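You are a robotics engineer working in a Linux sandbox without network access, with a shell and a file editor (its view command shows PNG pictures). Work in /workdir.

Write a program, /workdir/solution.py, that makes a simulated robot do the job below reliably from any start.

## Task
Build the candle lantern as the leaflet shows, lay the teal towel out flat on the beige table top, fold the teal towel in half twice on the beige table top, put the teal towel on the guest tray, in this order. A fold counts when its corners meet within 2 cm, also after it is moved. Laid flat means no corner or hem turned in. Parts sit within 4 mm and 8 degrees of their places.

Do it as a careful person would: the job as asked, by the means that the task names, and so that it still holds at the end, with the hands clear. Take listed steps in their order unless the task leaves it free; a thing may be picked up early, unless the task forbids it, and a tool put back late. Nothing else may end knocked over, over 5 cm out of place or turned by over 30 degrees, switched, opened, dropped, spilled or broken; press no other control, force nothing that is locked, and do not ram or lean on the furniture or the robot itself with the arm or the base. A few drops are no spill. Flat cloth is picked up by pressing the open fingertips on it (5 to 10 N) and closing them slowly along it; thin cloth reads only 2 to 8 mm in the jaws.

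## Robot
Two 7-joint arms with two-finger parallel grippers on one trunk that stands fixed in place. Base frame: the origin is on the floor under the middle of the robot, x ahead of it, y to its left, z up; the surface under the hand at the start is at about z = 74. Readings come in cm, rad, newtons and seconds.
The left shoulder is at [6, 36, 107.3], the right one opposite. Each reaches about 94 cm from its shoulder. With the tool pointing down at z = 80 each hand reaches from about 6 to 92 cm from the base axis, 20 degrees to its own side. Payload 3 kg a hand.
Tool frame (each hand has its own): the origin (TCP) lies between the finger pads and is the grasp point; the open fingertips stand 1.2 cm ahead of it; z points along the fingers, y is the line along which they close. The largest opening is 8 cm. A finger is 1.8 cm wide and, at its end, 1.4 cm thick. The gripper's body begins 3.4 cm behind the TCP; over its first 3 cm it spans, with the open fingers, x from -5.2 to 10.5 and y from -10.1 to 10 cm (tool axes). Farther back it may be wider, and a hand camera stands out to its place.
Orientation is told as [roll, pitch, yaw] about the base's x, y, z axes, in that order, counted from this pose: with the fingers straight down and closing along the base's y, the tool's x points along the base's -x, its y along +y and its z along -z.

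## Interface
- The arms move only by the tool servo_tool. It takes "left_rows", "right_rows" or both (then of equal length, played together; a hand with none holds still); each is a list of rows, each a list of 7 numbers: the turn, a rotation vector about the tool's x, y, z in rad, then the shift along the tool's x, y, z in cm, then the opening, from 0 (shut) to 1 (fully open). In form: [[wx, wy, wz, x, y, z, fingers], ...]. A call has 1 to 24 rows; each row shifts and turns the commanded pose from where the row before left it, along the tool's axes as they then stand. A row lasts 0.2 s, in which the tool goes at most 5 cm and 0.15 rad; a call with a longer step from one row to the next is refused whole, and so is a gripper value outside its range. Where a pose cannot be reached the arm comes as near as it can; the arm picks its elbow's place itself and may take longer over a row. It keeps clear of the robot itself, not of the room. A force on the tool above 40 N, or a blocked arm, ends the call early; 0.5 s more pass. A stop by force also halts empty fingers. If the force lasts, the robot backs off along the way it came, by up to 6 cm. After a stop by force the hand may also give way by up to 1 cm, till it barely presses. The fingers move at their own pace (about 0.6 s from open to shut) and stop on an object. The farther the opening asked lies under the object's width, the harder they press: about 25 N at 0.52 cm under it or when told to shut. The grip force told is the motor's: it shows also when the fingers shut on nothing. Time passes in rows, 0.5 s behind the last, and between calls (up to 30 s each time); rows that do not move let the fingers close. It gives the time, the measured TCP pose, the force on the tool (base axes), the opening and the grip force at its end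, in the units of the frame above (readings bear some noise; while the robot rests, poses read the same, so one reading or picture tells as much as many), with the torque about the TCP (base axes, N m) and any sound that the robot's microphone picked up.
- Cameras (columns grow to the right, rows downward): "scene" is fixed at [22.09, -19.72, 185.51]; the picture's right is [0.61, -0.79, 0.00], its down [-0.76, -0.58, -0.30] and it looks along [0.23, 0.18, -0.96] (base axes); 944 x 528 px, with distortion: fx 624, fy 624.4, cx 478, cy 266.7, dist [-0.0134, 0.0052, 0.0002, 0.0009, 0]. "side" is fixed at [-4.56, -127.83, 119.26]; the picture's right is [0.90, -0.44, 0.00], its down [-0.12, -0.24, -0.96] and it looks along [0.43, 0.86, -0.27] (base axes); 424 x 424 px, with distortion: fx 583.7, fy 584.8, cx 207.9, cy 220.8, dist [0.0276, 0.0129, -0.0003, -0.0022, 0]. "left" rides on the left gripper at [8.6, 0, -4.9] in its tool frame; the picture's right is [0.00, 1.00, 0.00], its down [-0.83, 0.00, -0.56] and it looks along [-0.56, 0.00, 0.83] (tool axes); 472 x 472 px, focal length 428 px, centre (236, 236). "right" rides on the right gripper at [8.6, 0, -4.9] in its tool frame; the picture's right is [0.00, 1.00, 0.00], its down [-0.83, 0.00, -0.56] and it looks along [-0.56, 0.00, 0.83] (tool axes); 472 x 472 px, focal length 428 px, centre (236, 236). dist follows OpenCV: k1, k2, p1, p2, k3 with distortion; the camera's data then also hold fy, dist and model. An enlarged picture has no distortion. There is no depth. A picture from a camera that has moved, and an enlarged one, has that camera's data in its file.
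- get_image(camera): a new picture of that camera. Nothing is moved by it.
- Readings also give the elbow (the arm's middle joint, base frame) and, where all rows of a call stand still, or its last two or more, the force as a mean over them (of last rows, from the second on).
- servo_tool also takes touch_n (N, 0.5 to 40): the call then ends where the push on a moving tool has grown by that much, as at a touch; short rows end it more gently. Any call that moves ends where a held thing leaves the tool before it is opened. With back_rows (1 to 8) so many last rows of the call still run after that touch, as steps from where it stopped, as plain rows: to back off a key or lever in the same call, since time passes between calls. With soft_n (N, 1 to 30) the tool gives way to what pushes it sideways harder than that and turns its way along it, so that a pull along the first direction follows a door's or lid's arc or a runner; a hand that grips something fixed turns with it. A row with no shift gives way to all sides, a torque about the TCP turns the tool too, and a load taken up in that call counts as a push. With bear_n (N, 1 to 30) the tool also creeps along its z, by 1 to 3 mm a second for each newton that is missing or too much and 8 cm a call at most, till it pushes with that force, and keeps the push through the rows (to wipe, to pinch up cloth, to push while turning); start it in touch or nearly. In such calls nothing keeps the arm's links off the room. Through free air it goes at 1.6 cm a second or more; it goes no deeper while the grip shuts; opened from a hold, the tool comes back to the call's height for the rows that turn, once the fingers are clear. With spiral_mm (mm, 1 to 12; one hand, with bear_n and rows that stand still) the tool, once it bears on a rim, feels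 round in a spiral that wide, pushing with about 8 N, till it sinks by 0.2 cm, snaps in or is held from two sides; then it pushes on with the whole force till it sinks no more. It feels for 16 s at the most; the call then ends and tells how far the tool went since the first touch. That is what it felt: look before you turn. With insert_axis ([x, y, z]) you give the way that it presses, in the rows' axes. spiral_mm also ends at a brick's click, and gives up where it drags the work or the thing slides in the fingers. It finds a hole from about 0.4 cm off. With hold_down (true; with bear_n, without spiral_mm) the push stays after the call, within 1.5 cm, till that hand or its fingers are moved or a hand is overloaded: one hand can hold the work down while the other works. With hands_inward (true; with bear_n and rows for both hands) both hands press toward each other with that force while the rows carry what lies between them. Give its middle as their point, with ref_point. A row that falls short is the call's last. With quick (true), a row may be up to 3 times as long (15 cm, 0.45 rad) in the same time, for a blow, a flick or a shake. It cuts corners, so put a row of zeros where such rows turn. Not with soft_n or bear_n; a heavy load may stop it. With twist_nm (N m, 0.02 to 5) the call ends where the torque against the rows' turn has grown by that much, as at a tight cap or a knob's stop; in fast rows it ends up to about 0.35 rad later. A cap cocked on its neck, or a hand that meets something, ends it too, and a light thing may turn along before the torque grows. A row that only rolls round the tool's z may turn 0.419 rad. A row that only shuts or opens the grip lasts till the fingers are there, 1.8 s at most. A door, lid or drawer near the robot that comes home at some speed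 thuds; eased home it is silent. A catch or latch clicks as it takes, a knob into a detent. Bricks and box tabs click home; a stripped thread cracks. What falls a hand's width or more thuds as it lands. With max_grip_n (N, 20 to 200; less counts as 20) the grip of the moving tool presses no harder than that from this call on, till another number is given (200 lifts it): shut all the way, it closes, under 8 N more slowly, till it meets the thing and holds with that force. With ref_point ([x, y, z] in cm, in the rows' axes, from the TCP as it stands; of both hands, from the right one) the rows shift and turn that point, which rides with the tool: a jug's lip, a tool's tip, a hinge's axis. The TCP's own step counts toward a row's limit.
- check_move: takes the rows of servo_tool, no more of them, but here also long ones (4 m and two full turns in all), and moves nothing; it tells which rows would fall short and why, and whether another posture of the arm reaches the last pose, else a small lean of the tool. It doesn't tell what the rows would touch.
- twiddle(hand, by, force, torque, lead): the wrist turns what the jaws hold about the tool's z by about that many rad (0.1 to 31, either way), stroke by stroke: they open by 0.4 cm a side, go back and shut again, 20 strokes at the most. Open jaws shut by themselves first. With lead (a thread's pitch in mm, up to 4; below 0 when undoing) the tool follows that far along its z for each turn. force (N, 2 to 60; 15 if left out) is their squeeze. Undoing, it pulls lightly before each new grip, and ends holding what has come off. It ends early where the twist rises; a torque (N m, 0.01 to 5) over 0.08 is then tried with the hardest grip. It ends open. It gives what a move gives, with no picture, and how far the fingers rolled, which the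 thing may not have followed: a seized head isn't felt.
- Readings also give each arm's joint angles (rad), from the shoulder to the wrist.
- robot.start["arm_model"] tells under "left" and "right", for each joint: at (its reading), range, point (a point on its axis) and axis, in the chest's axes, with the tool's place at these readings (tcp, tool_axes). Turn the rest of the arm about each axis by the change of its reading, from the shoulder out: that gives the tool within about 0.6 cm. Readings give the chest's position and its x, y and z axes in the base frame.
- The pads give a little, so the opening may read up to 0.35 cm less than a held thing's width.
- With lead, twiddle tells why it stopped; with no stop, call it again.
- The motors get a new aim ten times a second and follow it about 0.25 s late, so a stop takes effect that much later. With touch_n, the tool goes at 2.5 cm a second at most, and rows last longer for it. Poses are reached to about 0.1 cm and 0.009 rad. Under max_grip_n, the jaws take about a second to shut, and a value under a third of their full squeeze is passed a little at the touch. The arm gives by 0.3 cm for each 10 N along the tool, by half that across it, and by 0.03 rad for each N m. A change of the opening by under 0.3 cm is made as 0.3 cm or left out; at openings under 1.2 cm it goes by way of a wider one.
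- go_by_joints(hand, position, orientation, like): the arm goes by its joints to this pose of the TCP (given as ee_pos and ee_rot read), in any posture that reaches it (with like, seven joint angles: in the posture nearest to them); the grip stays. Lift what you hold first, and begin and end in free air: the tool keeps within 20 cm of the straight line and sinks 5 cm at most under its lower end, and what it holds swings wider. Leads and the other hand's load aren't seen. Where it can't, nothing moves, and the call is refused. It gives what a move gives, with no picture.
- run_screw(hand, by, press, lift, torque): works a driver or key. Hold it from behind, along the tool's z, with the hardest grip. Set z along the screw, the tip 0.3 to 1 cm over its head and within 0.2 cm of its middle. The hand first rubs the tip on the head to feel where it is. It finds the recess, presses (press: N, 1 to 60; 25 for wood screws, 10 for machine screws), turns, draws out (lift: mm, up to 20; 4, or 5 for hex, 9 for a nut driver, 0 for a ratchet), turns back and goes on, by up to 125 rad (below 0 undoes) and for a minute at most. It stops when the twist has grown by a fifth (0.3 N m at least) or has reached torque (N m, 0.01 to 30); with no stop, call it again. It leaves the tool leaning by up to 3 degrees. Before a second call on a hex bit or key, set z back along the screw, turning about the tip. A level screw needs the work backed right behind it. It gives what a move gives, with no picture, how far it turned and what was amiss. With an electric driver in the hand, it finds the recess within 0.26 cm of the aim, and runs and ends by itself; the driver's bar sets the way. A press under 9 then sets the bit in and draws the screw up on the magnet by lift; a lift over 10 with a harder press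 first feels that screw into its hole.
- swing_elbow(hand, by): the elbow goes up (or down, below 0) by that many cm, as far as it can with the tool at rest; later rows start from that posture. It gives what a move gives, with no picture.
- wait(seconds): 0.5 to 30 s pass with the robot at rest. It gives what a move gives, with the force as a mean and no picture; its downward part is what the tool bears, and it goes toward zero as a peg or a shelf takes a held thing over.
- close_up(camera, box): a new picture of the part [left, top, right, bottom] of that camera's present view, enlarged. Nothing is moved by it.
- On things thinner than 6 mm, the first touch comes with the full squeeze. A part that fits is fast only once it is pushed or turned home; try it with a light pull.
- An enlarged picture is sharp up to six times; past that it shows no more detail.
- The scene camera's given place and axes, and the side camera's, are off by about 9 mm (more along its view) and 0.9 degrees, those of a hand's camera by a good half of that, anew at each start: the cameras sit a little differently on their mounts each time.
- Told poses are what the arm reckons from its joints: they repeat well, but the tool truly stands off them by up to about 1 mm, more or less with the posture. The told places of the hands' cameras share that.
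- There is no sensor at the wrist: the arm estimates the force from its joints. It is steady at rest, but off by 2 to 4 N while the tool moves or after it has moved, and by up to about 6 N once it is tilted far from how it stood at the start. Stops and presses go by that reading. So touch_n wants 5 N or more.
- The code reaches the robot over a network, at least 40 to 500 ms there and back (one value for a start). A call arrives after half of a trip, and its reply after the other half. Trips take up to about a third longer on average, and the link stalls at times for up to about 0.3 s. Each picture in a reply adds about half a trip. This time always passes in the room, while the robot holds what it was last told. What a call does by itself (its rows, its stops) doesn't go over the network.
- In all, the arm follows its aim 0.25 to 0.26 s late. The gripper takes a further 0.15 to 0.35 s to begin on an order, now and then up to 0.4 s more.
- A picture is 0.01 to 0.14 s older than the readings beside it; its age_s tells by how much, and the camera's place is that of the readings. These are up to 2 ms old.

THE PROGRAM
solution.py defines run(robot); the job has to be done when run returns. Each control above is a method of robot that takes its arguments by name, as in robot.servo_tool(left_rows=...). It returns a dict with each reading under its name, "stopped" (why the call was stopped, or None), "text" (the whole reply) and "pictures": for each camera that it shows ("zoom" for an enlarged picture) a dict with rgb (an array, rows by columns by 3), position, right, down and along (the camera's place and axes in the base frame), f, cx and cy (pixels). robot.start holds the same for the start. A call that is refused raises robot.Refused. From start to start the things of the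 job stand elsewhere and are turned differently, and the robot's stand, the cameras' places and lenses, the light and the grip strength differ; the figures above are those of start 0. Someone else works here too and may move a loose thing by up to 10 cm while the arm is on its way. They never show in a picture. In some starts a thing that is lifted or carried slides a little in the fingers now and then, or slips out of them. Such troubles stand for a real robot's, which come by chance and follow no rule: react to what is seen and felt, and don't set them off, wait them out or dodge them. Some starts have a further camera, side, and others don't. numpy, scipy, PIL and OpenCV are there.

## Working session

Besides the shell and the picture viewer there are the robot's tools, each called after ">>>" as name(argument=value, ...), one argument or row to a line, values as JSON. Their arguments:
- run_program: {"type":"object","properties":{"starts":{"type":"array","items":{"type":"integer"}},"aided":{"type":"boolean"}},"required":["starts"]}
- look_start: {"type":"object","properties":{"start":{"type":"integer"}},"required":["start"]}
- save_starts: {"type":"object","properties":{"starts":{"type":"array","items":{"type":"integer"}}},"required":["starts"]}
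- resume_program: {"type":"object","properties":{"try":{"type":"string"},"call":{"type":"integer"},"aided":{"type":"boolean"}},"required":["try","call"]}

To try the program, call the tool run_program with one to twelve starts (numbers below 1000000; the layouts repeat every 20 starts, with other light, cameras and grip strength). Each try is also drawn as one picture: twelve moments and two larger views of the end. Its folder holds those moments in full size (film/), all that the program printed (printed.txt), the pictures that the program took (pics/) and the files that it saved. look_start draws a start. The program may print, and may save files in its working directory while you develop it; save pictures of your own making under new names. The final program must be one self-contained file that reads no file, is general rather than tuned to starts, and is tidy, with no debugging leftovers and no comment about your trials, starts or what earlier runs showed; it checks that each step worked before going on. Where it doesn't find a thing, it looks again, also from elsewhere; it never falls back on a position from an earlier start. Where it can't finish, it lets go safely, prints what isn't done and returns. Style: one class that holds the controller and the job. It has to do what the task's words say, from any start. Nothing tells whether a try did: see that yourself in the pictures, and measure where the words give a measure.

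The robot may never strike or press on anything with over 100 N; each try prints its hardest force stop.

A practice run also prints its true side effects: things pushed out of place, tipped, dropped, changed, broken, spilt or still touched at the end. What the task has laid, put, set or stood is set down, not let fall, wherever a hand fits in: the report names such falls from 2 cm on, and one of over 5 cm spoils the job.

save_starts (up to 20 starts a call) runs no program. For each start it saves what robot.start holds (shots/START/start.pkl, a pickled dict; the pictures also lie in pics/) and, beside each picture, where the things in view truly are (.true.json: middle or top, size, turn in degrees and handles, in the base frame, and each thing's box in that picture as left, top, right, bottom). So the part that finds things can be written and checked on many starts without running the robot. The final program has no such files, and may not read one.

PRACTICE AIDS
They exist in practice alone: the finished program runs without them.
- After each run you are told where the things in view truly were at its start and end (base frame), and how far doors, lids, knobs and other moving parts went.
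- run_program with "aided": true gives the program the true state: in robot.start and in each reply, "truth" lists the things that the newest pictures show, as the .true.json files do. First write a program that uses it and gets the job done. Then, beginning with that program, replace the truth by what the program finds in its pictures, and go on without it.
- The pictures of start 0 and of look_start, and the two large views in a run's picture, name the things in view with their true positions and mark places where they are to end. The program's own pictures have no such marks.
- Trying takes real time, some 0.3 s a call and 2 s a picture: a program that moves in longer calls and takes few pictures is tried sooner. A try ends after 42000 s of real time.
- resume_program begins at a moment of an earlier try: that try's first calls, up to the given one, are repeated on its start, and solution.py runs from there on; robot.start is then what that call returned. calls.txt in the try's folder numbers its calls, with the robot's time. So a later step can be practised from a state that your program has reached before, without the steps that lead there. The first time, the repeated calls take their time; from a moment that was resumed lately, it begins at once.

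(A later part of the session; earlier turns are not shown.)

```bash
cd /workdir && sed -n 1010,1390p src/main.py
```

```text
        The end has to meet the table at a shallow angle, or it rolls under and shows blunt.
        """
        free, side, top = OTHER[hand], SIDE[hand], 56
        x, y = max(self.near + 18, 47), np.clip(self.bench.middle - side * 16, -16, 16)

        def pose(along, height):
            return above((x, y + side * along), height), attitude(0, -0.027 * max(0, height - 23))

        for attempt in range(4):
            self.park(free)
            self.move({hand: [pose(0, top)]})
            self.note(self.robot.wait(seconds=2))
            self.move({hand: [pose(26, top - 10.5), pose(45, 0.7 * top - 14.5)],
                       free: [(), self.viewpoint(above((x, y + side * 9), 0), 40, 0.3)]})
            self.check_hold([hand])
            tail = self.find_towel(self.look(free))
            tip = min(tail.tips, key=lambda tip: side * tip.point[1], default=None) if tail else None
            if not tip or side * (tip.point[1] - y) > 22:
                top = max(34, top - 11)
            elif tip.angle < 126 or attempt > 1:
                return tip
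        raise RuntimeError("the towel's hanging end was not found")

    def spread_by_diagonal(self, towel, skip):
        """Hangs the towel by a tip and takes the tip that hangs lowest, till both are opposite corners.

        A square tip is likely a true corner. So are those that trailed when the towel was last laid, and
        of a folded towel the near left one; of a heap, one toward the right hand is preferred. skip passes
        over tips that were tried in vain.
        """
        folded = towel.area > 0.85 * towel.box.length * towel.box.width
        liking = vec(-0.2, 0.2) if folded else vec(0.12, 0) if towel.area > 450 else vec(0.03, -0.06)

        def hand_for(tip):
            return "left" if tip.point[1] > self.bench.middle + 4 else "right"

        def cost(tip):
            return abs(tip.angle - 105) / 25 + self.tip_grip(hand_for(tip), tip, tip.inward).cost - liking @ tip.point

        tip = sorted(towel.tips, key=cost)[skip % len(towel.tips)]
        hand = hand_for(tip)
        self.park(OTHER[hand])
        runs = {hand: self.take_tip(hand, tip)}
        self.rise([hand], 30 if math.dist(tip.point, self.tray.middle) < TRAY.length / 2 else 6)
        for hangs in range(1, 5):
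            free, side = OTHER[hand], SIDE[hand]
            if self.held[free]:
                self.move({hand: [(self.at(hand) + (0, 0, 6),)], free: [(self.at(free) + (0, side * 6, -8),)]}, 3)
                self.release([free], 5.0)
                self.move({free: [(self.at(free) + (0, -side * 8, 6),)]})
            runs[free] = self.take_tip(free, self.trail(hand), crosswise=True)
            yaws = {key: float(np.clip(wrap(-SIDE[key] * math.pi / 2 - runs[key]), -1.5, 1.5)) for key in HANDS}
            span = self.stretch(np.linalg.norm(self.at("left") - self.at("right")), yaws)
            if span > (47, 45, 40, 0)[hangs - 1]:
                break
            hand = free
        self.spread(span - 4, yaws, 25.5, 5.0)
        self.release(HANDS)
        self.rise(HANDS, 8)

    def square_tips(self, towel):
        """For each corner of the towel's rectangle, nearest first, the square tip that lies in it, or None."""
        box = towel.box
        corners = [box.middle + a * box.length / 2 * box.axis + b * box.width / 2 * across(box.axis)
                   for a in (-1, 1) for b in (-1, 1)]
        return [next((tip for tip in towel.tips if 84 < tip.angle < 131 and math.dist(tip.point, corner) < 3), None)
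                for corner in sorted(corners, key=lambda corner: corner[0])]

    def long_edge(self, towel):
        """A long edge to lift the towel by, with a grip for each end; or None.

        That is the near edge if it lies clean. Else it is the farthest one that shows from end to end,
        for one that runs under other cloth would wrap the towel round itself.
        """
        pairs = [(pair, 1) for pair in itertools.combinations(towel.tips, 2)]
        near_tips = self.square_tips(towel)[:2]
        if all(near_tips) and towel.area > 0.9 * TOWEL.length * TOWEL.width and towel.box.width > TOWEL.width - 0.3:
            pairs.append((near_tips, -1))
        choices = []
        for pair, way in pairs:
            right, left = sorted(pair, key=lambda tip: tip.point[1])
            edge = left.point - right.point
            misfit, outward = np.linalg.norm(edge) - TOWEL.length, -way * unit(across(edge))
            behind = np.sum((towel.points - left.point) @ outward < 0) * CELL ** 2
            if edge[1] < 25 or not -7 < misfit < 2.5 or behind < 200 or min(left.angle, right.angle) > 135:
                continue
            score = self.hem_score(towel.view, right.point, left.point)
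            if score > 0.66:
                tips, turn = {"left": left, "right": right}, math.pi / 2 - heading(edge)
                grips = {hand: self.tip_grip(hand, tips[hand], outward, turn=turn) for hand in HANDS}
                cost = abs(misfit) / 2 - 8 * score
                cost += sum(max(0, tip.angle - 112) / 15 - 0.2 * tip.point[0] for tip in pair)
                if max(grip.fault for grip in grips.values()) < 1.5:
                    choices.append(Record(cost=cost + 50 * way, tips=tips, grips=grips, turn=turn, outward=outward))
        return min(choices, key=lambda choice: choice.cost, default=None)

    def spread_by_edge(self, edge):
        missed, margin = HANDS, 3.6
        self.travel({hand: (above(grip.xy, 15), grip.axes, 5.0) for hand, grip in edge.grips.items()})
        for inset, opening, outward in ((-0.3, 4.4, edge.outward), (0.9, 5.45, None), (1.8, 5.9, None)):
            shift = 0 if outward is None else -1.5 * outward
            grips = {hand: (edge.grips[hand].xy + inset * edge.tips[hand].inward + shift, edge.grips[hand].axes)
                     for hand in missed}
            missed = self.pinch(grips, opening, 1, 3.3, outward)
            if not missed:
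                break
        else:
            raise RuntimeError("a corner of the towel could not be pinched")
        yaws = {hand: wrap(grip.yaw + edge.turn) for hand, grip in edge.grips.items()}
        span = self.stretch(min(np.linalg.norm(self.at("left") - self.at("right")), 36), yaws)
        self.spread(span - (1.2 if span < 45 else 4), yaws, TOWEL.width + 1.7 - margin, margin)
        if edge.outward[0] > 0:
            self.turn_out(vec(-1, 0), 2.4)
        else:
            self.release(HANDS, 6.0, vec(1, 0))
            self.rise(HANDS, 8)

    def lies_flat(self, towel):
        """Whether the outline is that of the whole towel, with four square corners, all on the table."""
        return (all(self.square_tips(towel)) and towel.area > 0.962 * TOWEL.length * TOWEL.width
                and abs(towel.box.axis[1]) > 0.85 and towel.points[:, 0].min() > self.near - 0.6)

    def flatten(self):
        """Spreads the towel till it lies flat; returns its outline."""
        lifts = setbacks = 0
        while self.state["t"] < PATIENCE and setbacks < 12:
            try:
                towel = self.look_at_towel()
                if self.lies_flat(towel):
                    print(f"The towel lies flat, {towel.box.length:.1f} by {towel.box.width:.1f} cm.")
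                    return towel
                edge = self.long_edge(towel) if lifts < 6 and setbacks < 2 else None
                lifts = lifts + 1 if edge else 0
                if edge:
                    self.spread_by_edge(edge)
                else:
                    self.spread_by_diagonal(towel, setbacks)
                setbacks = 0
            except RuntimeError as trouble:
                print(f"Setback: {trouble}")
                setbacks += 1
                self.let_go()
        raise RuntimeError("the towel could not be laid flat")

    # ------------------------------------------------------------------ folding the towel

    @staticmethod
    def leftward(towel):
        """The axis of the towel's rectangle that points most to the left."""
        axis = max((towel.box.axis, across(towel.box.axis)), key=lambda axis: abs(axis[1]))
        return axis * np.sign(axis[1])

    @staticmethod
    def crossing(towel, axis, along):
        """The two ends of a cut across the towel, so far along an axis from its middle; the right one first."""
        lengthwise, crosswise = ((towel.points - towel.box.middle) @ np.c_[axis, across(axis)]).T
        cut = crosswise[np.abs(lengthwise - along) < 1]
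        if not len(cut):
            raise RuntimeError("the towel's outline has a gap")
        return towel.box.middle + along * axis + np.outer(np.percentile(cut, (0.5, 99.5)), across(axis))

    def check_fold(self, towel, length, width):
        if not (-2 < towel.box.length - length < 3.5 and -1.5 < towel.box.width - width < 3
                and towel.area > 0.85 * towel.box.length * towel.box.width):
            raise RuntimeError(f"the folded towel measures {towel.box.length:.1f} by {towel.box.width:.1f} cm")

    def folding_place(self):
        """Where the middle of the first fold is to lie: in reach, beside the tray and clear of the leaflet.
        Near a wall the left hand must end the second fold well off its shoulder, or its elbow swings out."""
        foot, back = self.leaflet.foot, self.leaflet.back

        def cost(place):
            x, y = place
            sides = np.clip(y + vec(-2, 24) - foot[1], -LEAFLET.width / 2, LEAFLET.width / 2)
            far = np.min(foot[0] - sides * back[1] / back[0]) - x - TOWEL.width / 2
            spare = x - TOWEL.width / 2 - self.near
            awkward = (self.strain("left", above((x + 12, y), 3), attitude(0, 0.05, 0.1))
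                       + (self.wall < 59) * max(0, 39 - math.dist((x - 9, y + 18), (6, 36))))
            return (3 * max(0, 7.5 - far, -0.3 - spare, 40.5 - x) + 0.3 * max(0, 3.5 - spare) + awkward
                    + 0.1 * abs(x - 51) + 0.05 * abs(y + 9.5))

        return min(lattice(np.arange(39, 66, 0.5), self.tray.middle[1] + np.arange(24.5, 45, 0.5)), key=cost)

    def first_fold(self, towel):
        """Lifts the towel by its short midline, so that it hangs double, and lays it down to the right.

        The upper layer gains on the lower one as both bend onto the table; the wrists lean along the
        way to keep that bend small.
        """
        outward, reach, twist = -across(self.leftward(towel)), TOWEL.width / 2 - 3.2, -0.035
        x, y = self.folding_place()
        spots = {hand: self.crossing(towel, outward, SIDE[hand] * reach).mean(0) for hand in HANDS}
        lean = max((0.05, 0.15, 0.25), key=lambda pitch: pitch - sum(
            self.strain("left", above(xy, 2), attitude(0, pitch, 0.2)) for xy in (spots["left"], (x + reach, y))))
        roll = max((0.1, 0.2, 0.33), key=lambda roll: roll - self.strain(
            "left", above((x + reach, y + 2), 4.6), attitude(0, lean, roll)))
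        pitches, rolls = {"left": lean, "right": lean - 0.35}, {"left": -roll, "right": -0.38}
        grips = {hand: (spots[hand], attitude(heading(outward) + twist, pitches[hand])) for hand in HANDS}

        def paths(points):
            return {hand: [(above((x + SIDE[hand] * reach, y + back), height),
                            tilted(attitude(twist, pitches[hand]), vec(0, 1), np.clip(rolls[hand], -most, most)))
                           for back, height, most in points] for hand in HANDS}

        self.travel({hand: (above(xy, 18) + (0, 6 * SIDE[hand], 0), axes, 6.0) for hand, (xy, axes) in grips.items()})
        if self.pinch(grips, 6.0, start=2.0):
            raise RuntimeError("the towel's midline could not be pinched")
        self.move(paths([(towel.box.middle[1] - y, 12, 0), (towel.box.middle[1] - y + 2, 25, 0.5), (30, 24.3, 1.2)]), 3)
        self.note(self.robot.wait(seconds=1.5))
        self.check_hold(HANDS)
        self.move(paths([(26, 23.3, 1.2), (15, 19.9, 1.2), (10, 13.3, 1.0), (5, 7.5, 0.7),
                         (2, 4.6, 0.35), (0, 3, 0.2)]), 4.8)
        self.release(HANDS)
        self.rise(HANDS, 8)
        half = self.look_at_towel(vec(x + 2, y + 10), 50)
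        self.check_fold(half, TOWEL.width, TOWEL.length / 2)
        if max(math.dist(*self.crossing(half, self.leftward(half), 8)), half.box.length - 1.4) > TOWEL.width + 0.85:
            raise RuntimeError("the first fold is askew")
        return half

    def second_fold(self, half):
        """Takes both layers at the far edge and turns them over, kept taut, onto the near edge; returns
        where the folded towel lies."""
        axis, margin = self.leftward(half), 4.6
        edge = np.array([self.crossing(half, axis, along)[0] for along in np.linspace(-5, 8, 6)])
        axis = unit(vec(np.polyfit(edge[:, 1], edge[:, 0], 1)[0], 1))
        outward, grips, paths = -across(axis), {}, {}
        arc = [((1 + math.cos(angle)) / 2, 1.2 + 9.2 * math.sin(angle)) for angle in np.linspace(0.4, 2.8, 8)]
        arc.append((0, 2.8))
        for hand in HANDS:
            inset, short = (4.0, 5.15) if hand == "left" else (3.2, 5.65)
            along = (half.box.middle - edge.mean(0)) @ axis + SIDE[hand] * (half.box.width / 2 - inset)
            spot = edge.mean(0) + along * axis
            axes = attitude(heading(outward) - SIDE[hand] * math.pi / 2, -0.25)
            grips[hand] = spot - margin * outward, axes
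            first = spot - (margin + 0.5) * outward
            last = spot - (TOWEL.width - short) * outward + 0.33 * axis
            paths[hand] = [on_tips(above(last + (first - last) * share, height), axes) for share, height in arc]
        self.travel({hand: (above(xy, 16), axes, margin + 0.8) for hand, (xy, axes) in grips.items()})
        self.pinch(grips, margin + 0.8, 2, 2.8, outward, lift=(*(-0.9 * outward), 2))
        self.check_hold(HANDS, 0.45)
        self.move(paths, 2.8)
        self.check_hold(HANDS, 0.3)
        self.turn_out(-outward, 3.2)
        middle = half.box.middle - TOWEL.width / 4 * outward
        self.square_up(middle, outward, 0)
        return middle

    def tug(self, corners, ways, floor):
        """Scoops up the top layer at its corner and draws it out toward the other corners."""
        axes = attitude(heading(ways[0]) + math.pi / 2, -0.2)
        pull = np.clip((0.1, 0.8) - corners.lag, -2.1, (0, 1)) @ ways
        spots = [corners.top + (2.6, inset) @ ways for inset in (2.6, 3.2, 3.8, 4.4)]
        spot = next((spot for spot in spots if self.room(above(spot + pull, floor + 3.4), axes) > 0), spots[-1])
        self.travel({"right": (above(spot - 2 * ways[0], 14), axes, 3.1)})
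        if not self.pinch({"right": (spot, axes)}, 3.1, 1, floor + 4.5, -ways[0], (0, 0, 2.6), floor + 0.8):
            start = self.at("right")
            self.move({"right": [(start + (*(0.6 * pull), 0),), (above(start[:2] + pull, floor + 3.7),)]}, 0.9)
        self.release(["right"], 3.9, ways[0])
        self.rise(["right"], 6, 2)

    def look_at_corners(self, tip, ways, floor):
        view = self.look_down("right", above(tip + ways.sum(0), floor + 2), 19)
        return self.find_corners(view, above(tip, floor + 2), ways)

    def square_up(self, spot, foldward, floor):
        """Makes the four corners of the twice-folded towel meet, the better the fewer tugs it takes.
        The last fold lies toward foldward; floor is the height of what the towel lies on.

        The top layer goes round the others at that fold, and so falls short of them.
        """
        packet = self.look_at_towel(spot, 42)
        self.check_fold(packet, TOWEL.length / 2, TOWEL.width / 2)
        inward = across(packet.box.axis) * np.sign(across(packet.box.axis) @ foldward)
        ways = np.array([inward, -across(inward)])
        tip = packet.box.middle - vec(packet.box.width, packet.box.length) / 2 @ ways
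        corners = self.look_at_corners(tip, ways, floor)
        for aim in np.linspace(1.55, 1.9, 7):
            if not aim < corners.spread < 3.6:
                break
            self.tug(corners, ways, floor)
            corners = self.look_at_corners(corners.outer, ways, floor)
        if corners.spread > 1.95:
            raise RuntimeError(f"the towel's corners lie {corners.spread:.1f} cm apart")
        print(f"The folded towel's corners meet within {corners.spread:.1f} cm.")

    def put_on_tray(self, place):
        """Takes the folded towel by its last fold and draws it, fold first, over the rim into the tray."""
        self.find_tray()
        packet = self.look_at_towel(place, 42)
        axis, side = self.leftward(packet), across(self.tray.axis)
        outward, yaw = -across(axis), heading(axis)
        spot = self.crossing(packet, axis, 0)[0] - 5.5 * outward
        self.travel({"right": (above(spot, 16), attitude(yaw), 6.3)})
        self.pinch({"right": (spot, attitude(yaw))}, 6.3, 4, 4.0, outward)
        self.check_hold(["right"], 0.7)
        start, square = self.at("right")[:2], heading(self.tray.axis)
        bay = self.tray.middle + TRAY.bay * self.tray.axis
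        turn = [(start + (4, -3), 5, yaw - 0.4, 0.1), (start + (5, -9), 5, yaw - 1, 0.2),
                (start + (4, -15), 5.5, square, 0.25)]
        over_rim = ((21, 6, 0.3), (17, 8.5, 0.5), (3, 8.5, 0.5), (-1.5, 7.5, 0.5), (-2.4, 5, 0))
        enter = [(bay - 0.5 * self.tray.axis + back * side, height, square + 0.15 * (back < 20), lean)
                 for back, height, lean in over_rim]
        self.move({"right": [(above(xy, height), tilted(attitude(yaw), across(vec(math.cos(yaw), math.sin(yaw))), lean))
                             for xy, height, yaw, lean in turn + enter]}, 1.8)
        self.check_hold(["right"], 0.5)
        self.move({"right": [(above(self.at("right"), 3.4),)]}, 0.5, touch_n=6)
        self.release(["right"], 6.5, side)
        self.rise(["right"], 8, 2)
        self.square_up(bay, -side, TRAY.floor)
        packet = self.look_at_towel(bay, 42)
        if np.any(np.abs((packet.points - bay) @ np.c_[self.tray.axis, side]).max(0) > vec(*TRAY.bay_size) / 2 + 1.5):
            raise RuntimeError("the towel does not lie within the tray")

    def serve_towel(self):
        for _ in range(8):
            towel = self.flatten()
            try:
                self.put_on_tray(self.second_fold(self.first_fold(towel)))
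                return
            except RuntimeError as trouble:
                print(f"Setback: {trouble}")
                self.let_go()
        raise RuntimeError("the towel could not be folded and laid on the tray")

    # ------------------------------------------------------------------ the job

    def lay_down(self, hand):
        """Lays whatever a hand holds on a free part of the table."""
        if self.held[hand] in PARTS:
            self.set_down(hand, self.free_spot([hand]))
            return
        x, y = max(self.near + 14, 46), self.bench.middle
        self.travel({hand: (above((x, y - 6 * SIDE[hand]), 26), attitude())})
        self.move({hand: [(above((x, y + 12 * SIDE[hand]), 9),)]}, 3)
        self.move({hand: [(above(self.at(hand), 4),)]}, 0.5, touch_n=8)
        self.release([hand])

    def let_go(self):
        """Sets down whatever the hands still hold and takes them clear."""
        for hand in HANDS:
            name = self.held[hand]
            if name in PARTS:
                self.fingers([hand], [0])
                self.last_seen[name] = self.at(hand)
            if self.gap(hand) < (2 * PARTS[name].radii[0] - 0.6 if name in PARTS else 0.1):
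                self.held[hand] = None
        if all(self.held.values()):
            self.held["left"] = None
        for hand in sorted(HANDS, key=lambda hand: bool(self.held[hand])):
            for _ in range(3):
                try:
                    if self.held[hand]:
                        self.lay_down(hand)
                    if self.gap(hand) < OPEN - 2:
                        self.fingers([hand], [min(OPEN, self.gap(hand) + 3)])
                    self.park(hand)
                    break
                except (RuntimeError, self.robot.Refused) as trouble:
                    print(f"Setback: {trouble}")

    def run(self):
        steps = [("the lantern", self.build_lantern), ("the towel", self.serve_towel)]
        while steps:
            try:
                steps[0][1]()
                steps.pop(0)
            except (RuntimeError, self.robot.Refused) as trouble:
                print(f"Not done: {' and '.join(name for name, _ in steps)} ({trouble}).")
                self.let_go()
                return
        self.park("right")
        print("Done: the lantern is built and the folded towel lies on the tray.")


def run(robot):
    Job(robot).run()
```

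```bash
cd /workdir && cat tools/tg5.py; cat dev/spy.py | head -150; cat dev/b6.py | head -80
```

```text
import sys,glob,json,numpy as np
def D(L): L=np.array(L)[:,:2]; return max(np.linalg.norm(a-b) for a in L for b in L)
def g(v): return ' '.join(f'{x:.1f}' for x in np.ravel(v))
for run in sys.argv[1:]:
  for d in sorted(glob.glob(f'runs/{run}_start*')):
    tug=''
    for l in open(d+'/log.txt'):
        if l.startswith('Setback'): print('   ',l.strip()[:90])
        if not l.startswith('DATA'): continue
        r=json.loads(l[5:]); L=np.array(r['K'])[r['O']]; tag=r['tag']
        if tag=='flat': print(d[-3:],f"t{r['t']:.0f}",' '.join(f'{k}{r[k]}' for k in('end','extra','drift') if k in r),end=''); continue
        if tag=='half':
            u=(L[3]-L[0])[:2]; u/=np.linalg.norm(u); M=np.c_[u,[-u[1],u[0]]]
            print(' n',g((L[1]-L[0])[:2]@M),'f',g((L[2]-L[3])[:2]@M)); continue
        if 'u' in r: u=np.array(r['u']); M=np.c_[u,[-u[1],u[0]]]
        f=lambda L:' | '.join(g(q) for q in (np.array(L)[1:,:2]-np.array(L)[0,:2])@M)+f' z{np.array(L)[3,2]:.1f} D{D(L):.1f}'
        if tag=='meas': print(f"  {'T' if r['floor'] else ' '} v{r['v']}",f(L),f"s{r['spread']:.1f}",tug); tug=''
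        if tag=='tug': tug=f"<- k{r['skim']:.1f} "+' '.join(f'{k[:2]}{r[k]}' for k in('slant','m','drop','pull','press','lift') if k in r)+f" g{r['g']} zl{np.array(r['B'])[3,2]:.1f} L1 {g((L[0]-r['A'][0])[:2]@M)}"
        if tag=='done': print('    DONE',r['t'])


# ---------------- development logging ----------------
import sys as _sys, pickle as _pickle, traceback as _tb, time as _time
_CAP=620
def _f(x,n=2):
    if isinstance(x,(float,np.floating)): return f'{x:.{n}f}'
    if isinstance(x,np.ndarray): return '['+' '.join(_f(float(v),n) for v in x.ravel())+']' if x.size<=8 else '#'
    if isinstance(x,Record):
        if hasattr(x,'picture'): return f'v{x.n}'
        if hasattr(x,'area'): return f'towel(area {x.area:.0f} {x.box.length:.1f}x{x.box.width:.1f} at {_f(x.box.middle,1)} ax {_f(x.box.axis)} {"" if x.whole else "CUT "}tips '+' '.join(f'{_f(t.point,0)}{t.angle:.0f}' for t in x.tips[:7])+')'
        return '('+' '.join(f'{k}={_f(v,n)}' for k,v in vars(x).items() if k not in('axes','grips','tips','view'))+')'
    if isinstance(x,dict): return '{'+' '.join(f'{str(k)[:3]}:{_f(v,n)}' for k,v in x.items())+'}'
    if isinstance(x,(list,tuple)): return '('+' '.join(_f(v,n) for v in x[:8])+')'
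    return str(x)
class _Spy:
    def __init__(s,r):
        s.r=r; s.start=r.start; s.Refused=r.Refused; s.truth={}; s.n=0; s.calls=0; s.take(r.start); s.stack=[]; s.job=None; s.arm=open('arm.txt','w')
    def take(s,x):
        for t in x.get('truth') or []: s.truth[t['name']+('_top' if 'top' in t else '')]=t
    def __getattr__(s,name):
        def call(**k):
            if s.job.state['t']>_CAP: raise TimeoutError('cap')
            s.calls+=1; x=getattr(s.r,name)(**k); s.take(x)
            if 'left_elbow' in x: print(s.calls,x['t'],s.stack[-1:],*[x[h+q] for h in HANDS for q in('_ee_pos','_elbow','_wrist_force','_finger_gap')],x['left_joint angles'],file=s.arm,flush=True)
            if name=='get_image':
                s.n+=1; p=dict(x['pictures'][k['camera']]); tag=s.stack[-2] if len(s.stack)>1 else 'x'
                _pickle.dump((p,x.get('truth'),{**{a:b for a,b in s.job.state.items() if a not in('pictures','truth','arm_model')},'hand':k['camera'],'mount':dict(s.job.mount),'wood':dict(s.job.wood)}),open(f'p{s.n:03d}_{tag}_{k["camera"][0]}.pkl','wb'))
            elif x.get('stopped') and 'as was asked' not in x['stopped']: print(f'   !! #{s.calls} {x["stopped"][:110]}')
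            return x
        return call
def _tw(spy):
    t=spy.truth.get('teal towel',{}); K=np.array(t.get('own_corners') or [])
    if not len(K): return ''
    return ' '.join(_f(k-[0,0,74],1) for k in K)+f" open {t.get('lies_open')}"
def _wrap(name,truth=None,pose=False):
    fn=getattr(Job,name)
    def w(self,*a,**k):
        spy=self.robot; spy.stack.append(name); out='?'
        try:
            r=fn(self,*a,**k); out=_f(r); 
            if name=='look': r.n=spy.n
            return r
        except RuntimeError as e: out='RAISED '+str(e)[:60]; raise
        finally:
            spy.stack.pop()
            if name!='look':
                st=self.state; ex=truth(self,spy,*a) if truth else ''
                if pose: ex+=' | '+' '.join(f"{h[0].upper()}{_f(np.array(st[h+'_ee_pos']),1)} g{st[h+'_finger_gap']} f{_f(np.array(st[h+'_wrist_force']),0)}" for h in HANDS if self.at(h)[2]<110 or self.held[h])
                print(f"{st['t']:.0f}s #{spy.calls} {' '*len(spy.stack)}{name} {' '.join(_f(x,1) for x in a if isinstance(x,(str,float)) or hasattr(x,'picture'))} -> {out} {ex}",flush=True)
    setattr(Job,name,w)
_N={'cup':'brass candle cup','candle':'votive candle','chimney':'amber glass chimney'}
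def _tp(spy,n):
    t=spy.truth.get(_N.get(n,n)); return f"T{t['centre']} tilt {t.get('tilt')} yaw {t.get('yaw')}" if t else ''
_fl=Job.look
def _look(self,hand):
    spy=self.robot; spy.stack.append('look'); v=_fl(self,hand); spy.stack.pop(); v.n=spy.n; return v
Job.look=_look
_wrap('find_tray',lambda j,s:_f(j.tray)+_tp(s,'guest tray'))
_wrap('find_edges',lambda j,s,v:f"near {j.near:.1f} wall {j.wall:.1f} T{s.truth.get('beige table top_top',{}).get('top')}")
_wrap('find_leaflet',lambda j,s,*v:_f(j.leaflet)+_tp(s,'leaflet'))
_wrap('find_parts',lambda j,s,n,v:' '.join(_tp(s,k).split(' tilt')[0] for k in n))
_wrap('calibrate',lambda j,s,h,*a:_f(j.mount[h],3))
_wrap('foot_offset'); _wrap('sight_ring'); _wrap('search'); _wrap('free_spot'); _wrap('part_views'); _wrap('survey')
_wrap('pick',lambda j,s,h,n:_tp(s,n),True); _wrap('set_down',None,True); _wrap('insert',lambda j,s,n,b:_tp(s,n)+_tp(s,'guest tray'),True)
_wrap('look_at_towel',lambda j,s,*a:f'v{s.n} T '+_tw(s)); _wrap('pinch',lambda j,s,*a:_tw(s),True); _wrap('take_tip'); _wrap('stretch',None,True); _wrap('spread',lambda j,s,*a:_tw(s),True); _wrap('turn_out',lambda j,s,*a:_tw(s),True); _wrap('release',lambda j,s,*a:_tw(s),True); _wrap('raise_elbow',lambda j,s:str(j.state['left_elbow']))
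for _n in('trail','long_edge','lies_flat','spread_by_diagonal','spread_by_edge','first_fold','second_fold','put_on_tray','let_go','seated'): _wrap(_n)
_fg=Job.fingers
def _fingers(self,hands,op,**o):
    p=self.at('right').copy(); r=_fg(self,hands,op,**o)
    if 'spiral_mm' in o: print('   SPIRAL from',_f(p),'by',_f(self.at('right')-p))
    return r
Job.fingers=_fingers
_mv=Job.move
def _move(self,paths,*a,**o):
    r=_mv(self,paths,*a,**o)
    for h,p in paths.items():
        g=[w[0] for w in p if len(w) and w[0] is not None]
        if g and 'touch_n' not in o and np.linalg.norm(g[-1]-self.at(h))>1: print('   SHORT',h,self.robot.stack[-1:],_f(g[-1],1),_f(self.at(h),1),self.state[h+'_joint angles'])
    if self.state['left_elbow'][1]>(self.wall or 60)-9: print('   ELBOW',self.state['left_elbow'])
    return r
Job.move=_move
_LAY={61.33:0,64.05:1,62.8:2,56.39:3,51.23:4,55.45:5,56.58:6,61.77:7,47.97:8,50.57:9,60.44:10,56.5:11,63.5:12,52.71:13,64.25:14,55.01:15,53.52:16,52.31:17,56.28:18,60.8:19}
def _layout(j): return _LAY.get(j.robot.start['left_ee_pos'][0],-1)
def _job(j): j.run()
def run(robot):
    out=_sys.stdout; _sys.stdout=open('log.txt','w'); spy=_Spy(robot); j=spy.job=Job(spy); t0=_time.time()
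    try: _job(j)
    except Exception: _tb.print_exc(file=_sys.stdout)
    print('END',j.state['t'],'real',int(_time.time()-t0)); _sys.stdout.close(); _sys.stdout=out
import os, json
_CAP=2200; _REAL=9000; _T0=_time.time()
_O=[0,1,2,3]
_pl=Job.play
def _play(j,*a,**k):
    if _time.time()-_T0>_REAL: raise TimeoutError('real cap')
    return _pl(j,*a,**k)
Job.play=_play
def _K(j): return np.array(j.robot.truth.get('teal towel',{}).get('own_corners',np.zeros((4,3))))-[0,0,74]
def _L(j): return _K(j)[_O]
def _rec(j,tag,**k): print('DATA',json.dumps(dict(tag=tag,t=j.state['t'],v=j.robot.n,K=_K(j).round(2).tolist(),O=[int(o) for o in _O],top=round(j.robot.truth.get('teal towel',{}).get('top_z',74)-74,2),**k)),flush=True)
for _n in('square_up','fallen_spots'): _wrap(_n)
_wrap('fit_fallen',lambda j,s,v,n,*a:_tp(s,n)); _wrap('stand_up',lambda j,s,n,*a:_tp(s,n),True); _wrap('grasp',lambda j,s,h,n,*a:_tp(s,n)+str(j.state[h+'_ee_rot'])+str(j.state[h+'_joint angles']),True)
def _after(name,fn):
    old=getattr(Job,name)
    def w(j,*a,**k): return fn(j,old,*a,**k)
    setattr(Job,name,w)
def _ff(j,old,towel):
    K=_K(j); o=np.argsort(K[:,1]); b=sorted(o[:2],key=lambda i:K[i,0]); t=sorted(o[2:],key=lambda i:K[i,0]); _O[:]=[b[0],t[0],t[1],b[1]]
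    _rec(j,'flat',psi=-.035,near=.38,far=.33)
    try: return old(j,towel)
    finally: _rec(j,'half')
_after('first_fold',_ff)
def _ch(j,old,hands,*a):
    if j.robot.stack[-1:]==['first_fold']: _rec(j,'hang')
    return old(j,hands,*a)
_after('check_hold',_ch)
_B=[0,0]
def _pi(j,old,*a,**k):
    r=old(j,*a,**k); _B[:]=_L(j),j.gap('right'); return r
_after('pinch',_pi)
def _tg(j,old,c,ways,floor):
    A=_L(j); old(j,c,ways,floor)
    _rec(j,'tug',skim=0,g=_B[1],floor=floor,u=ways[0].round(3).tolist(),lag=c.lag.round(2).tolist(),A=A.round(2).tolist(),B=_B[0].round(2).tolist())
_after('tug',_tg)
def _lc(j,old,tip,ways,floor):
    c=old(j,tip,ways,floor); _rec(j,'meas',floor=floor,u=ways[0].round(3).tolist(),tip=tip.round(2).tolist(),outer=c.outer.round(2).tolist(),top4=c.top.round(2).tolist(),spread=round(c.spread,2)); return c
_after('look_at_corners',_lc)
def _job(j):
    j.run(); _rec(j,'done')
```

```bash
cd /workdir && python3 tools/tg5.py 046 2>&1 | cut -c1-230 | head -120
```

```text
160 t491  n -0.3 0.7 f -0.1 0.4
    v53 -0.4 0.7 | -0.9 0.9 | 1.3 0.3 z2.6 D2.3 s2.2 
    v54 -0.3 0.6 | -0.7 0.9 | 0.5 0.5 z2.2 D1.3 s1.4 <- k0.0  g0.29 zl4.0 L1 -0.7 -0.3
  T v58 -0.2 0.3 | -0.5 0.8 | 1.4 0.4 z2.7 D1.9 s2.1 
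  T v59 -0.2 0.2 | -0.6 0.5 | 1.3 0.3 z3.1 D1.9 s2.2 <- k0.0  g0.42 zl5.8 L1 0.0 0.4
  T v60 -0.3 0.2 | -0.6 0.5 | 1.0 0.4 z3.2 D1.6 s1.9 <- k0.0  g0.42 zl6.0 L1 -0.4 -0.2
  T v61 -0.2 0.1 | -0.5 0.4 | 0.9 0.2 z3.1 D1.4 s1.5 <- k0.0  g0.4 zl6.2 L1 -0.3 0.0
    DONE 708.2
162 t512  n -0.0 1.0 f 0.3 1.4
    v56 0.1 1.0 | -0.3 1.4 | 2.5 0.8 z3.1 D2.9 s2.9 
    v57 -0.0 0.9 | -0.4 1.3 | 1.9 0.6 z3.6 D2.4 s2.2 <- k0.0  g0.32 zl5.6 L1 -0.4 -0.0
    v58 -0.1 0.9 | -0.5 1.2 | 1.5 0.6 z3.5 D2.1 s1.9 <- k0.0  g0.29 zl5.6 L1 -0.2 -0.0
    v59 0.1 0.9 | -0.5 1.1 | 1.3 0.6 z3.5 D1.9 s1.8 <- k0.0  g0.4 zl5.5 L1 -0.2 -0.0
    v60 0.1 0.9 | -0.5 1.1 | 1.5 0.8 z3.5 D2.0 s1.7 <- k0.0  g0.32 zl5.4 L1 -0.5 -0.0
  T v64 0.8 0.3 | 0.7 0.8 | 3.2 0.5 z4.2 D3.3 s2.8 
  T v65 0.8 0.3 | 0.7 0.8 | 3.0 0.6 z4.0 D3.1 s2.7 <- k0.0  g0.0 zl4.0 L1 -0.2 -0.1
  T v66 0.7 0.2 | 0.7 0.7 | 3.0 0.9 z4.1 D3.1 s2.6 <- k0.0  g0.32 zl6.1 L1 0.0 0.0
  T v67 0.8 0.3 | 0.7 0.7 | 3.1 0.9 z3.8 D3.2 s2.8 <- k0.0  g0.0 zl3.8 L1 0.0 0.0
  T v68 0.7 0.2 | 0.7 0.7 | 2.6 0.8 z4.0 D2.7 s2.2 <- k0.0  g0.29 zl6.2 L1 -0.1 0.0
  T v69 0.8 0.3 | 0.7 0.7 | 1.9 0.4 z4.2 D1.9 s1.7 <- k0.0  g0.32 zl6.2 L1 -0.4 -0.0
    DONE 810.5
    Setback: something lies where the cup was to stand
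    Setback: the chimney is no longer where it was
166 t674  n -0.4 0.4 f -0.5 0.7
    v72 -0.3 0.4 | -0.7 0.3 | 1.4 -0.4 z3.1 D2.2 s2.3 
    v73 -0.3 0.4 | -0.8 0.4 | 0.4 -0.2 z3.3 D1.3 s1.5 <- k0.0  g0.27 zl5.9 L1 -0.1 0.0
  T v77 -0.5 0.2 | -0.8 0.1 | 0.6 -1.0 z3.8 D1.7 s1.9 
  T v78 -0.5 0.1 | -0.8 -0.0 | 0.2 -0.5 z4.1 D1.2 s1.3 <- k0.0  g0.27 zl6.2 L1 -0.3 0.0
    DONE 840.6
    Setback: the candle is no longer where it was
168 t435  n -0.1 1.5 f -0.4 0.3
    v57 -0.1 1.5 | -0.7 0.9 | 1.2 0.4 z2.9 D2.0 s2.3 
    v58 -0.2 1.5 | -1.0 0.8 | 0.8 0.8 z3.5 D1.8 s1.8 <- k0.0  g0.42 zl6.0 L1 -0.7 -0.1
    v59 -0.1 1.5 | -1.0 0.7 | 0.4 0.8 z2.8 D1.5 s1.7 <- k0.0  g0.42 zl5.8 L1 -0.6 0.1
    v60 -0.2 1.5 | -1.0 0.7 | 0.4 0.8 z2.8 D1.5 s1.7 <- k0.0  g0.36 zl5.8 L1 -0.8 -0.1
  T v64 0.4 1.2 | -0.2 0.6 | 1.7 0.6 z3.4 D1.9 s1.9 
  T v65 0.2 1.1 | -0.1 0.5 | 1.2 0.6 z3.4 D1.3 s1.8 <- k0.0  g0.28 zl6.4 L1 -0.4 -0.0
  T v66 0.1 1.1 | -0.2 0.4 | 1.1 0.8 z3.2 D1.4 s1.6 <- k0.0  g0.39 zl6.6 L1 -0.4 -0.0
    DONE 642.9
    Setback: stopped in row 6 (left hand): the held thing left the tool; the commanded pose is
169 t528  n -0.1 0.9 f -0.1 0.7
    v61 -0.3 0.9 | -1.9 1.1 | -0.1 0.5 z2.5 D2.2 s2.2 
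    v62 -0.4 0.6 | -3.2 1.4 | -1.7 0.3 z1.9 D3.4 s1.9 <- k0.0  g0.52 zl3.5 L1 0.4 0.2
    v63 -0.4 0.7 | -3.2 1.4 | -2.1 0.6 z1.9 D3.4 s1.4 <- k0.0  g0.44 zl5.4 L1 -0.8 0.3
  T v67 1.1 0.5 | -2.2 1.5 | -0.7 0.8 z2.6 D3.4 s1.9 
  T v68 1.1 0.5 | -2.2 1.4 | -1.6 0.9 z2.3 D3.4 s1.2 <- k0.0  g0.3 zl4.8 L1 0.1 -0.1
    DONE 709.7
170 t438  n -0.1 0.5 f -0.3 0.7
    v52 -0.2 0.5 | -0.8 0.9 | 1.2 -0.1 z2.5 D2.2 s2.4 
    v53 -0.2 0.5 | -0.6 0.9 | 0.4 0.0 z2.3 D1.3 s1.4 <- k0.0  g0.22 zl3.5 L1 0.2 0.4
  T v57 0.0 0.3 | -0.6 0.7 | 1.1 0.2 z2.7 D1.7 s1.9 
  T v58 -0.2 0.3 | -0.7 0.6 | 1.2 0.0 z3.5 D2.0 s1.9 <- k0.0  g0.0 zl3.9 L1 0.0 0.0
  T v59 -0.2 0.3 | -0.6 0.4 | 0.4 0.2 z3.1 D1.0 s1.2 <- k0.0  g0.39 zl6.2 L1 -0.2 0.1
    DONE 625.1
    Setback: the cup is no longer where it was
172 t392  n 0.2 0.9 f 0.5 0.6
    v55 0.2 0.8 | -0.6 0.8 | 2.2 0.3 z3.0 D2.8 s2.7 
    v56 0.1 0.8 | -0.7 0.8 | 1.1 0.7 z3.2 D1.8 s2.0 <- k0.0  g0.29 zl5.8 L1 -0.7 -0.3
    v57 0.1 0.8 | -0.8 0.7 | 1.0 0.7 z3.3 D1.8 s1.9 <- k0.0  g0.29 zl5.7 L1 -0.5 -0.1
    v58 0.1 0.9 | -0.9 0.8 | 1.0 0.7 z3.4 D1.9 s2.0 <- k0.0  g0.29 zl5.7 L1 -0.4 -0.1
    v59 0.1 0.8 | -0.9 0.7 | 0.7 0.4 z3.4 D1.6 s1.8 <- k0.0  g0.32 zl5.8 L1 -0.6 -0.1
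    v60 0.0 0.8 | -0.9 0.6 | 0.8 0.6 z3.7 D1.7 s1.5 <- k0.0  g0.29 zl6.0 L1 -0.9 -0.2
  T v64 0.1 0.7 | -0.6 0.8 | 1.4 0.3 z4.1 D2.1 s1.9 
  T v65 0.1 0.7 | -0.5 0.7 | 1.2 0.4 z4.2 D1.8 s1.8 <- k0.0  g0.4 zl6.4 L1 -0.6 -0.1
  T v66 -0.0 0.7 | -0.6 0.6 | 1.0 0.2 z4.3 D1.7 s1.6 <- k0.0  g0.4 zl6.3 L1 -0.4 -0.1
    DONE 656.7
175 t424  n -2.0 -4.1 f -2.5 1.4
    Setback: the first fold is askew
175 t708  n 0.2 0.8 f -0.0 0.8
    v66 -0.0 0.9 | -0.2 1.5 | 3.0 0.3 z2.3 D3.4 s3.6 
    Setback: the towel's corners lie 3.7 cm apart
175 t1110  n -0.3 0.8 f -0.7 0.6
    v85 -0.3 0.8 | -0.5 0.7 | 0.8 0.2 z2.6 D1.4 s1.8 
    v86 -0.5 0.7 | -0.9 0.5 | 0.3 0.0 z2.9 D1.3 s1.6 <- k0.0  g0.39 zl5.4 L1 -0.7 -0.2
    v87 -0.5 0.6 | -0.9 0.4 | 0.2 0.3 z2.6 D1.1 s1.7 <- k0.0  g0.28 zl5.8 L1 -0.7 -0.0
    v88 -0.5 0.7 | -0.9 0.5 | 0.3 0.3 z2.7 D1.2 s1.3 <- k0.0  g0.41 zl5.6 L1 -0.6 -0.2
    Setback: the cup is no longer where it was
178 t526  n -0.2 0.6 f -0.2 1.0
    v64 -0.3 0.6 | -0.6 0.3 | 1.3 -0.4 z2.9 D2.0 s2.1 
    v65 -0.3 0.6 | -0.7 0.2 | 0.7 -0.0 z3.4 D1.4 s1.5 <- k0.0  g0.32 zl5.9 L1 -1.1 -0.4
  T v69 -0.1 0.0 | -0.1 -0.2 | 1.5 -0.3 z4.1 D1.6 s1.9 
  T v70 0.0 0.0 | -0.0 -0.2 | 1.1 -0.4 z3.9 D1.1 s1.2 <- k0.0  g0.34 zl6.5 L1 -1.1 -0.3
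    DONE 689.4
    Setback: stopped in row 7 (left hand): the held thing left the tool; the commanded pose is
179 t769  n 0.3 1.2 f 0.1 0.4
    v65 0.5 1.3 | -0.7 1.1 | 1.5 0.7 z2.1 D2.2 s2.4 
    v66 0.3 1.3 | -0.8 1.1 | 1.6 0.9 z2.1 D2.4 s2.4 <- k0.0  g0.0 zl2.1 L1 -0.2 -0.1
    v67 0.2 1.3 | -0.9 1.0 | 0.8 1.3 z2.1 D1.6 s1.6 <- k0.0  g0.36 zl5.5 L1 -0.8 -0.3
  T v71 0.6 1.1 | -0.1 0.9 | 1.8 0.9 z2.8 D2.0 s1.8 
  T v72 0.5 1.0 | -0.1 0.7 | 1.5 0.8 z2.8 D1.7 s1.8 <- k0.0  g0.42 zl5.7 L1 -0.5 -0.2
  T v73 0.5 1.0 | -0.1 0.7 | 1.1 0.4 z2.8 D1.3 s1.6 <- k0.0  g0.29 zl6.1 L1 -0.3 -0.1
    DONE 982.1
199 t616  n 0.3 0.5 f -0.0 1.6
    v64 0.1 0.6 | -0.8 1.1 | 1.2 -0.5 z3.4 D2.6 s2.5 
    v65 -0.0 0.6 | -1.0 1.0 | 0.4 0.1 z3.7 D1.7 s1.5 <- k0.0  g0.26 zl5.9 L1 -0.1 -0.0
  T v69 -0.1 0.5 | -0.9 0.8 | 1.1 -0.0 z4.2 D2.2 s2.0 
  T v70 -0.1 0.5 | -0.8 0.8 | 1.3 0.7 z4.2 D2.1 s1.9 <- k0.0  g0.41 zl6.7 L1 -0.6 0.1
  T v71 -0.1 0.5 | -0.9 0.9 | 0.7 0.4 z4.1 D1.7 s1.4 <- k0.0  g0.41 zl6.3 L1 -0.3 -0.1
    DONE 794.9
277 t477  n 0.4 0.6 f 0.3 0.8
    v55 0.3 0.7 | 0.1 0.7 | 3.8 -1.7 z2.7 D4.4 s4.5 
    Setback: the towel's corners lie 4.5 cm apart
277 t820  n 0.5 0.9 f 0.4 1.0
    v72 0.4 0.8 | 0.4 1.3 | 4.3 -0.2 z2.9 D4.3 s4.4 
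    Setback: the towel's corners lie 4.4 cm apart
```

```bash
cd /workdir && ls runs | sed 's/_start.*//' | uniq | tail -12 | tr '\n' ' '; grep -n -A14 "first_fold" runs/046_start277/log.txt | cut -c1-330 | sed -n 1,60p
```

```text
035 036 037 038 039 040 041 042 043 044 045 046 104:517s #241 first_fold  -> towel(area 658 30.2x22.8 at [52.0 1.1] ax [1.00 -0.00] tips [37 -10]91 [67 -10]94 [37 12]108 [67 12]108) 
105-DATA {"tag": "half", "t": 516.7, "v": 53, "K": [[66.7, 11.8, 0.8], [37.2, 11.7, 1.5], [36.8, 11.1, 0.5], [66.4, 11.0, 0.3]], "O": [2, 1, 0, 3], "top": 3.6}
106-530s #246  pinch 5.4 2.8 -> () [62.3 11.0 2.8] [37.6 11.9 1.5] [37.2 11.3 0.5] [62.7 10.6 2.6] open 0.43 | L[62.3 8.7 77.4] g0.56 f[0 -3 1] R[62.4 -7.3 77.4] g0.59 f[-2 3 -2]
107-535s #248   release 3.2 -> None [44.9 11.0 4.5] [37.8 11.9 1.6] [37.4 11.3 0.5] [43.3 9.5 3.0] open 0.26 | L[43.8 9.2 78.3] g3.17 f[1 -2 -2] R[44.4 -7.1 78.2] g3.17 f[-1 2 -1]
108-537s #249  turn_out 3.2 -> None [37.5 12.0 2.3] [37.7 12.0 1.1] [37.4 11.3 0.4] [41.1 9.5 2.7] open 0.27 | L[38.6 9.2 86.3] g3.17 f[2 -3 -0] R[39.1 -7.1 86.2] g3.17 f[-0 1 -2]
109-546s #253   look_at_towel  -> towel(area 354 23.3x16.5 at [45.0 0.9] ax [0.03 1.00] tips [38 12]106 [38 -10]114 [51 -10]125 [53 11]128) v54 T [37.5 12.0 2.3] [37.7 12.0 1.1] [37.4 11.3 0.4] [41.1 9.5 2.7] open 0.27
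110-DATA {"tag": "meas", "t": 548.0, "v": 55, "K": [[37.5, 12.0, 2.3], [37.7, 12.0, 1.1], [37.4, 11.3, 0.4], [41.1, 9.5, 2.7]], "O": [2, 1, 0, 3], "top": 4.4, "floor": 0, "u": [0.999, -0.032], "tip": [37.11, 12.79], "outer": [37.34, 12.23], "top4": [41.12, 9.76], "spread": 4.51}
111-548s #255  square_up  -> RAISED the towel's corners lie 4.5 cm apart 
112-548s #255 second_fold  -> RAISED the towel's corners lie 4.5 cm apart 
113-Setback: the towel's corners lie 4.5 cm apart
114-556s #257 let_go  -> None 
115-559s #259 look_at_towel  -> towel(area 348 22.8x16.5 at [45.1 0.8] ax [0.02 1.00] tips [37 12]110 [38 -10]118 [51 -10]123 [53 11]125) v56 T [37.5 12.0 2.3] [37.7 12.0 1.1] [37.4 11.3 0.4] [41.1 9.5 2.7] open 0.27
116-559s #259 lies_flat  -> False 
117-559s #259 long_edge  -> None 
118-581s #266   pinch 5.0 -> () [38.9 9.7 2.2] [37.9 10.3 0.9] [36.8 11.9 0.4] [40.4 10.2 4.2] open 0.27 | L[39.9 10.0 78.2] g0.73 f[1 -1 1]
--
154:862s #371 first_fold  -> towel(area 662 30.3x22.9 at [52.2 0.8] ax [-1.00 0.03] tips [67 -11]93 [67 11]106 [38 -10]108 [38 12]120) 
155-DATA {"tag": "half", "t": 861.8, "v": 70, "K": [[67.3, 11.0, 0.8], [37.9, 11.9, 1.6], [37.4, 11.0, 0.7], [66.9, 10.0, 0.3]], "O": [2, 1, 0, 3], "top": 3.5}
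156-875s #376  pinch 5.4 2.8 -> () [63.0 10.2 3.1] [38.1 12.0 1.6] [37.6 11.2 0.7] [63.2 9.9 2.5] open 0.44 | L[62.7 8.0 77.4] g0.56 f[0 -2 0] R[62.1 -8.2 77.6] g0.63 f[1 0 -2]
157-880s #378   release 3.2 -> None [44.6 10.7 5.9] [38.2 12.0 1.6] [37.7 11.2 0.7] [43.5 10.8 3.3] open 0.27 | L[44.3 9.2 78.1] g3.17 f[0 -4 1] R[44.1 -7.1 78.2] g3.23 f[-2 -1 1]
158-882s #379  turn_out 3.2 -> None [38.0 12.5 2.2] [38.0 12.0 1.2] [37.6 11.2 0.6] [41.9 10.9 2.9] open 0.27 | L[39.0 9.5 86.2] g3.17 f[0 -4 -0] R[38.9 -6.9 86.2] g3.23 f[2 -1 -2]
159-891s #383   look_at_towel  -> towel(area 359 23.1x16.6 at [45.6 1.2] ax [0.02 1.00] tips [38 13]104 [38 -10]109 [54 11]119 [51 -10]125) v71 T [38.0 12.5 2.2] [38.0 12.0 1.2] [37.6 11.2 0.6] [41.9 10.9 2.9] open 0.27
160-DATA {"tag": "meas", "t": 892.8, "v": 72, "K": [[38.0, 12.5, 2.2], [38.0, 12.0, 1.2], [37.6, 11.2, 0.6], [41.9, 10.9, 2.9]], "O": [2, 1, 0, 3], "top": 4.9, "floor": 0, "u": [1.0, -0.022], "tip": [37.56, 12.92], "outer": [37.8, 12.57], "top4": [41.97, 11.12], "spread": 4.41}
161-893s #385  square_up  -> RAISED the towel's corners lie 4.4 cm apart 
162-893s #385 second_fold  -> RAISED the towel's corners lie 4.4 cm apart 
163-Setback: the towel's corners lie 4.4 cm apart
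164-899s #387 let_go  -> None 
165-902s #389 look_at_towel  -> towel(area 353 22.9x16.4 at [45.6 1.1] ax [0.03 1.00] tips [38 12]107 [54 11]117 [38 -10]120 [51 -10]125) v73 T [38.0 12.5 2.2] [38.0 12.0 1.2] [37.6 11.2 0.6] [41.9 10.9 2.9] open 0.27
166-902s #389 lies_flat  -> False 
167-902s #389 long_edge  -> None 
168-923s #396   pinch 5.0 -> () [39.3 9.9 2.3] [37.1 12.5 0.9] [36.7 11.9 0.3] [40.9 10.5 4.4] open 0.27 | L[40.3 10.3 78.2] g0.66 f[0 -4 1]
```

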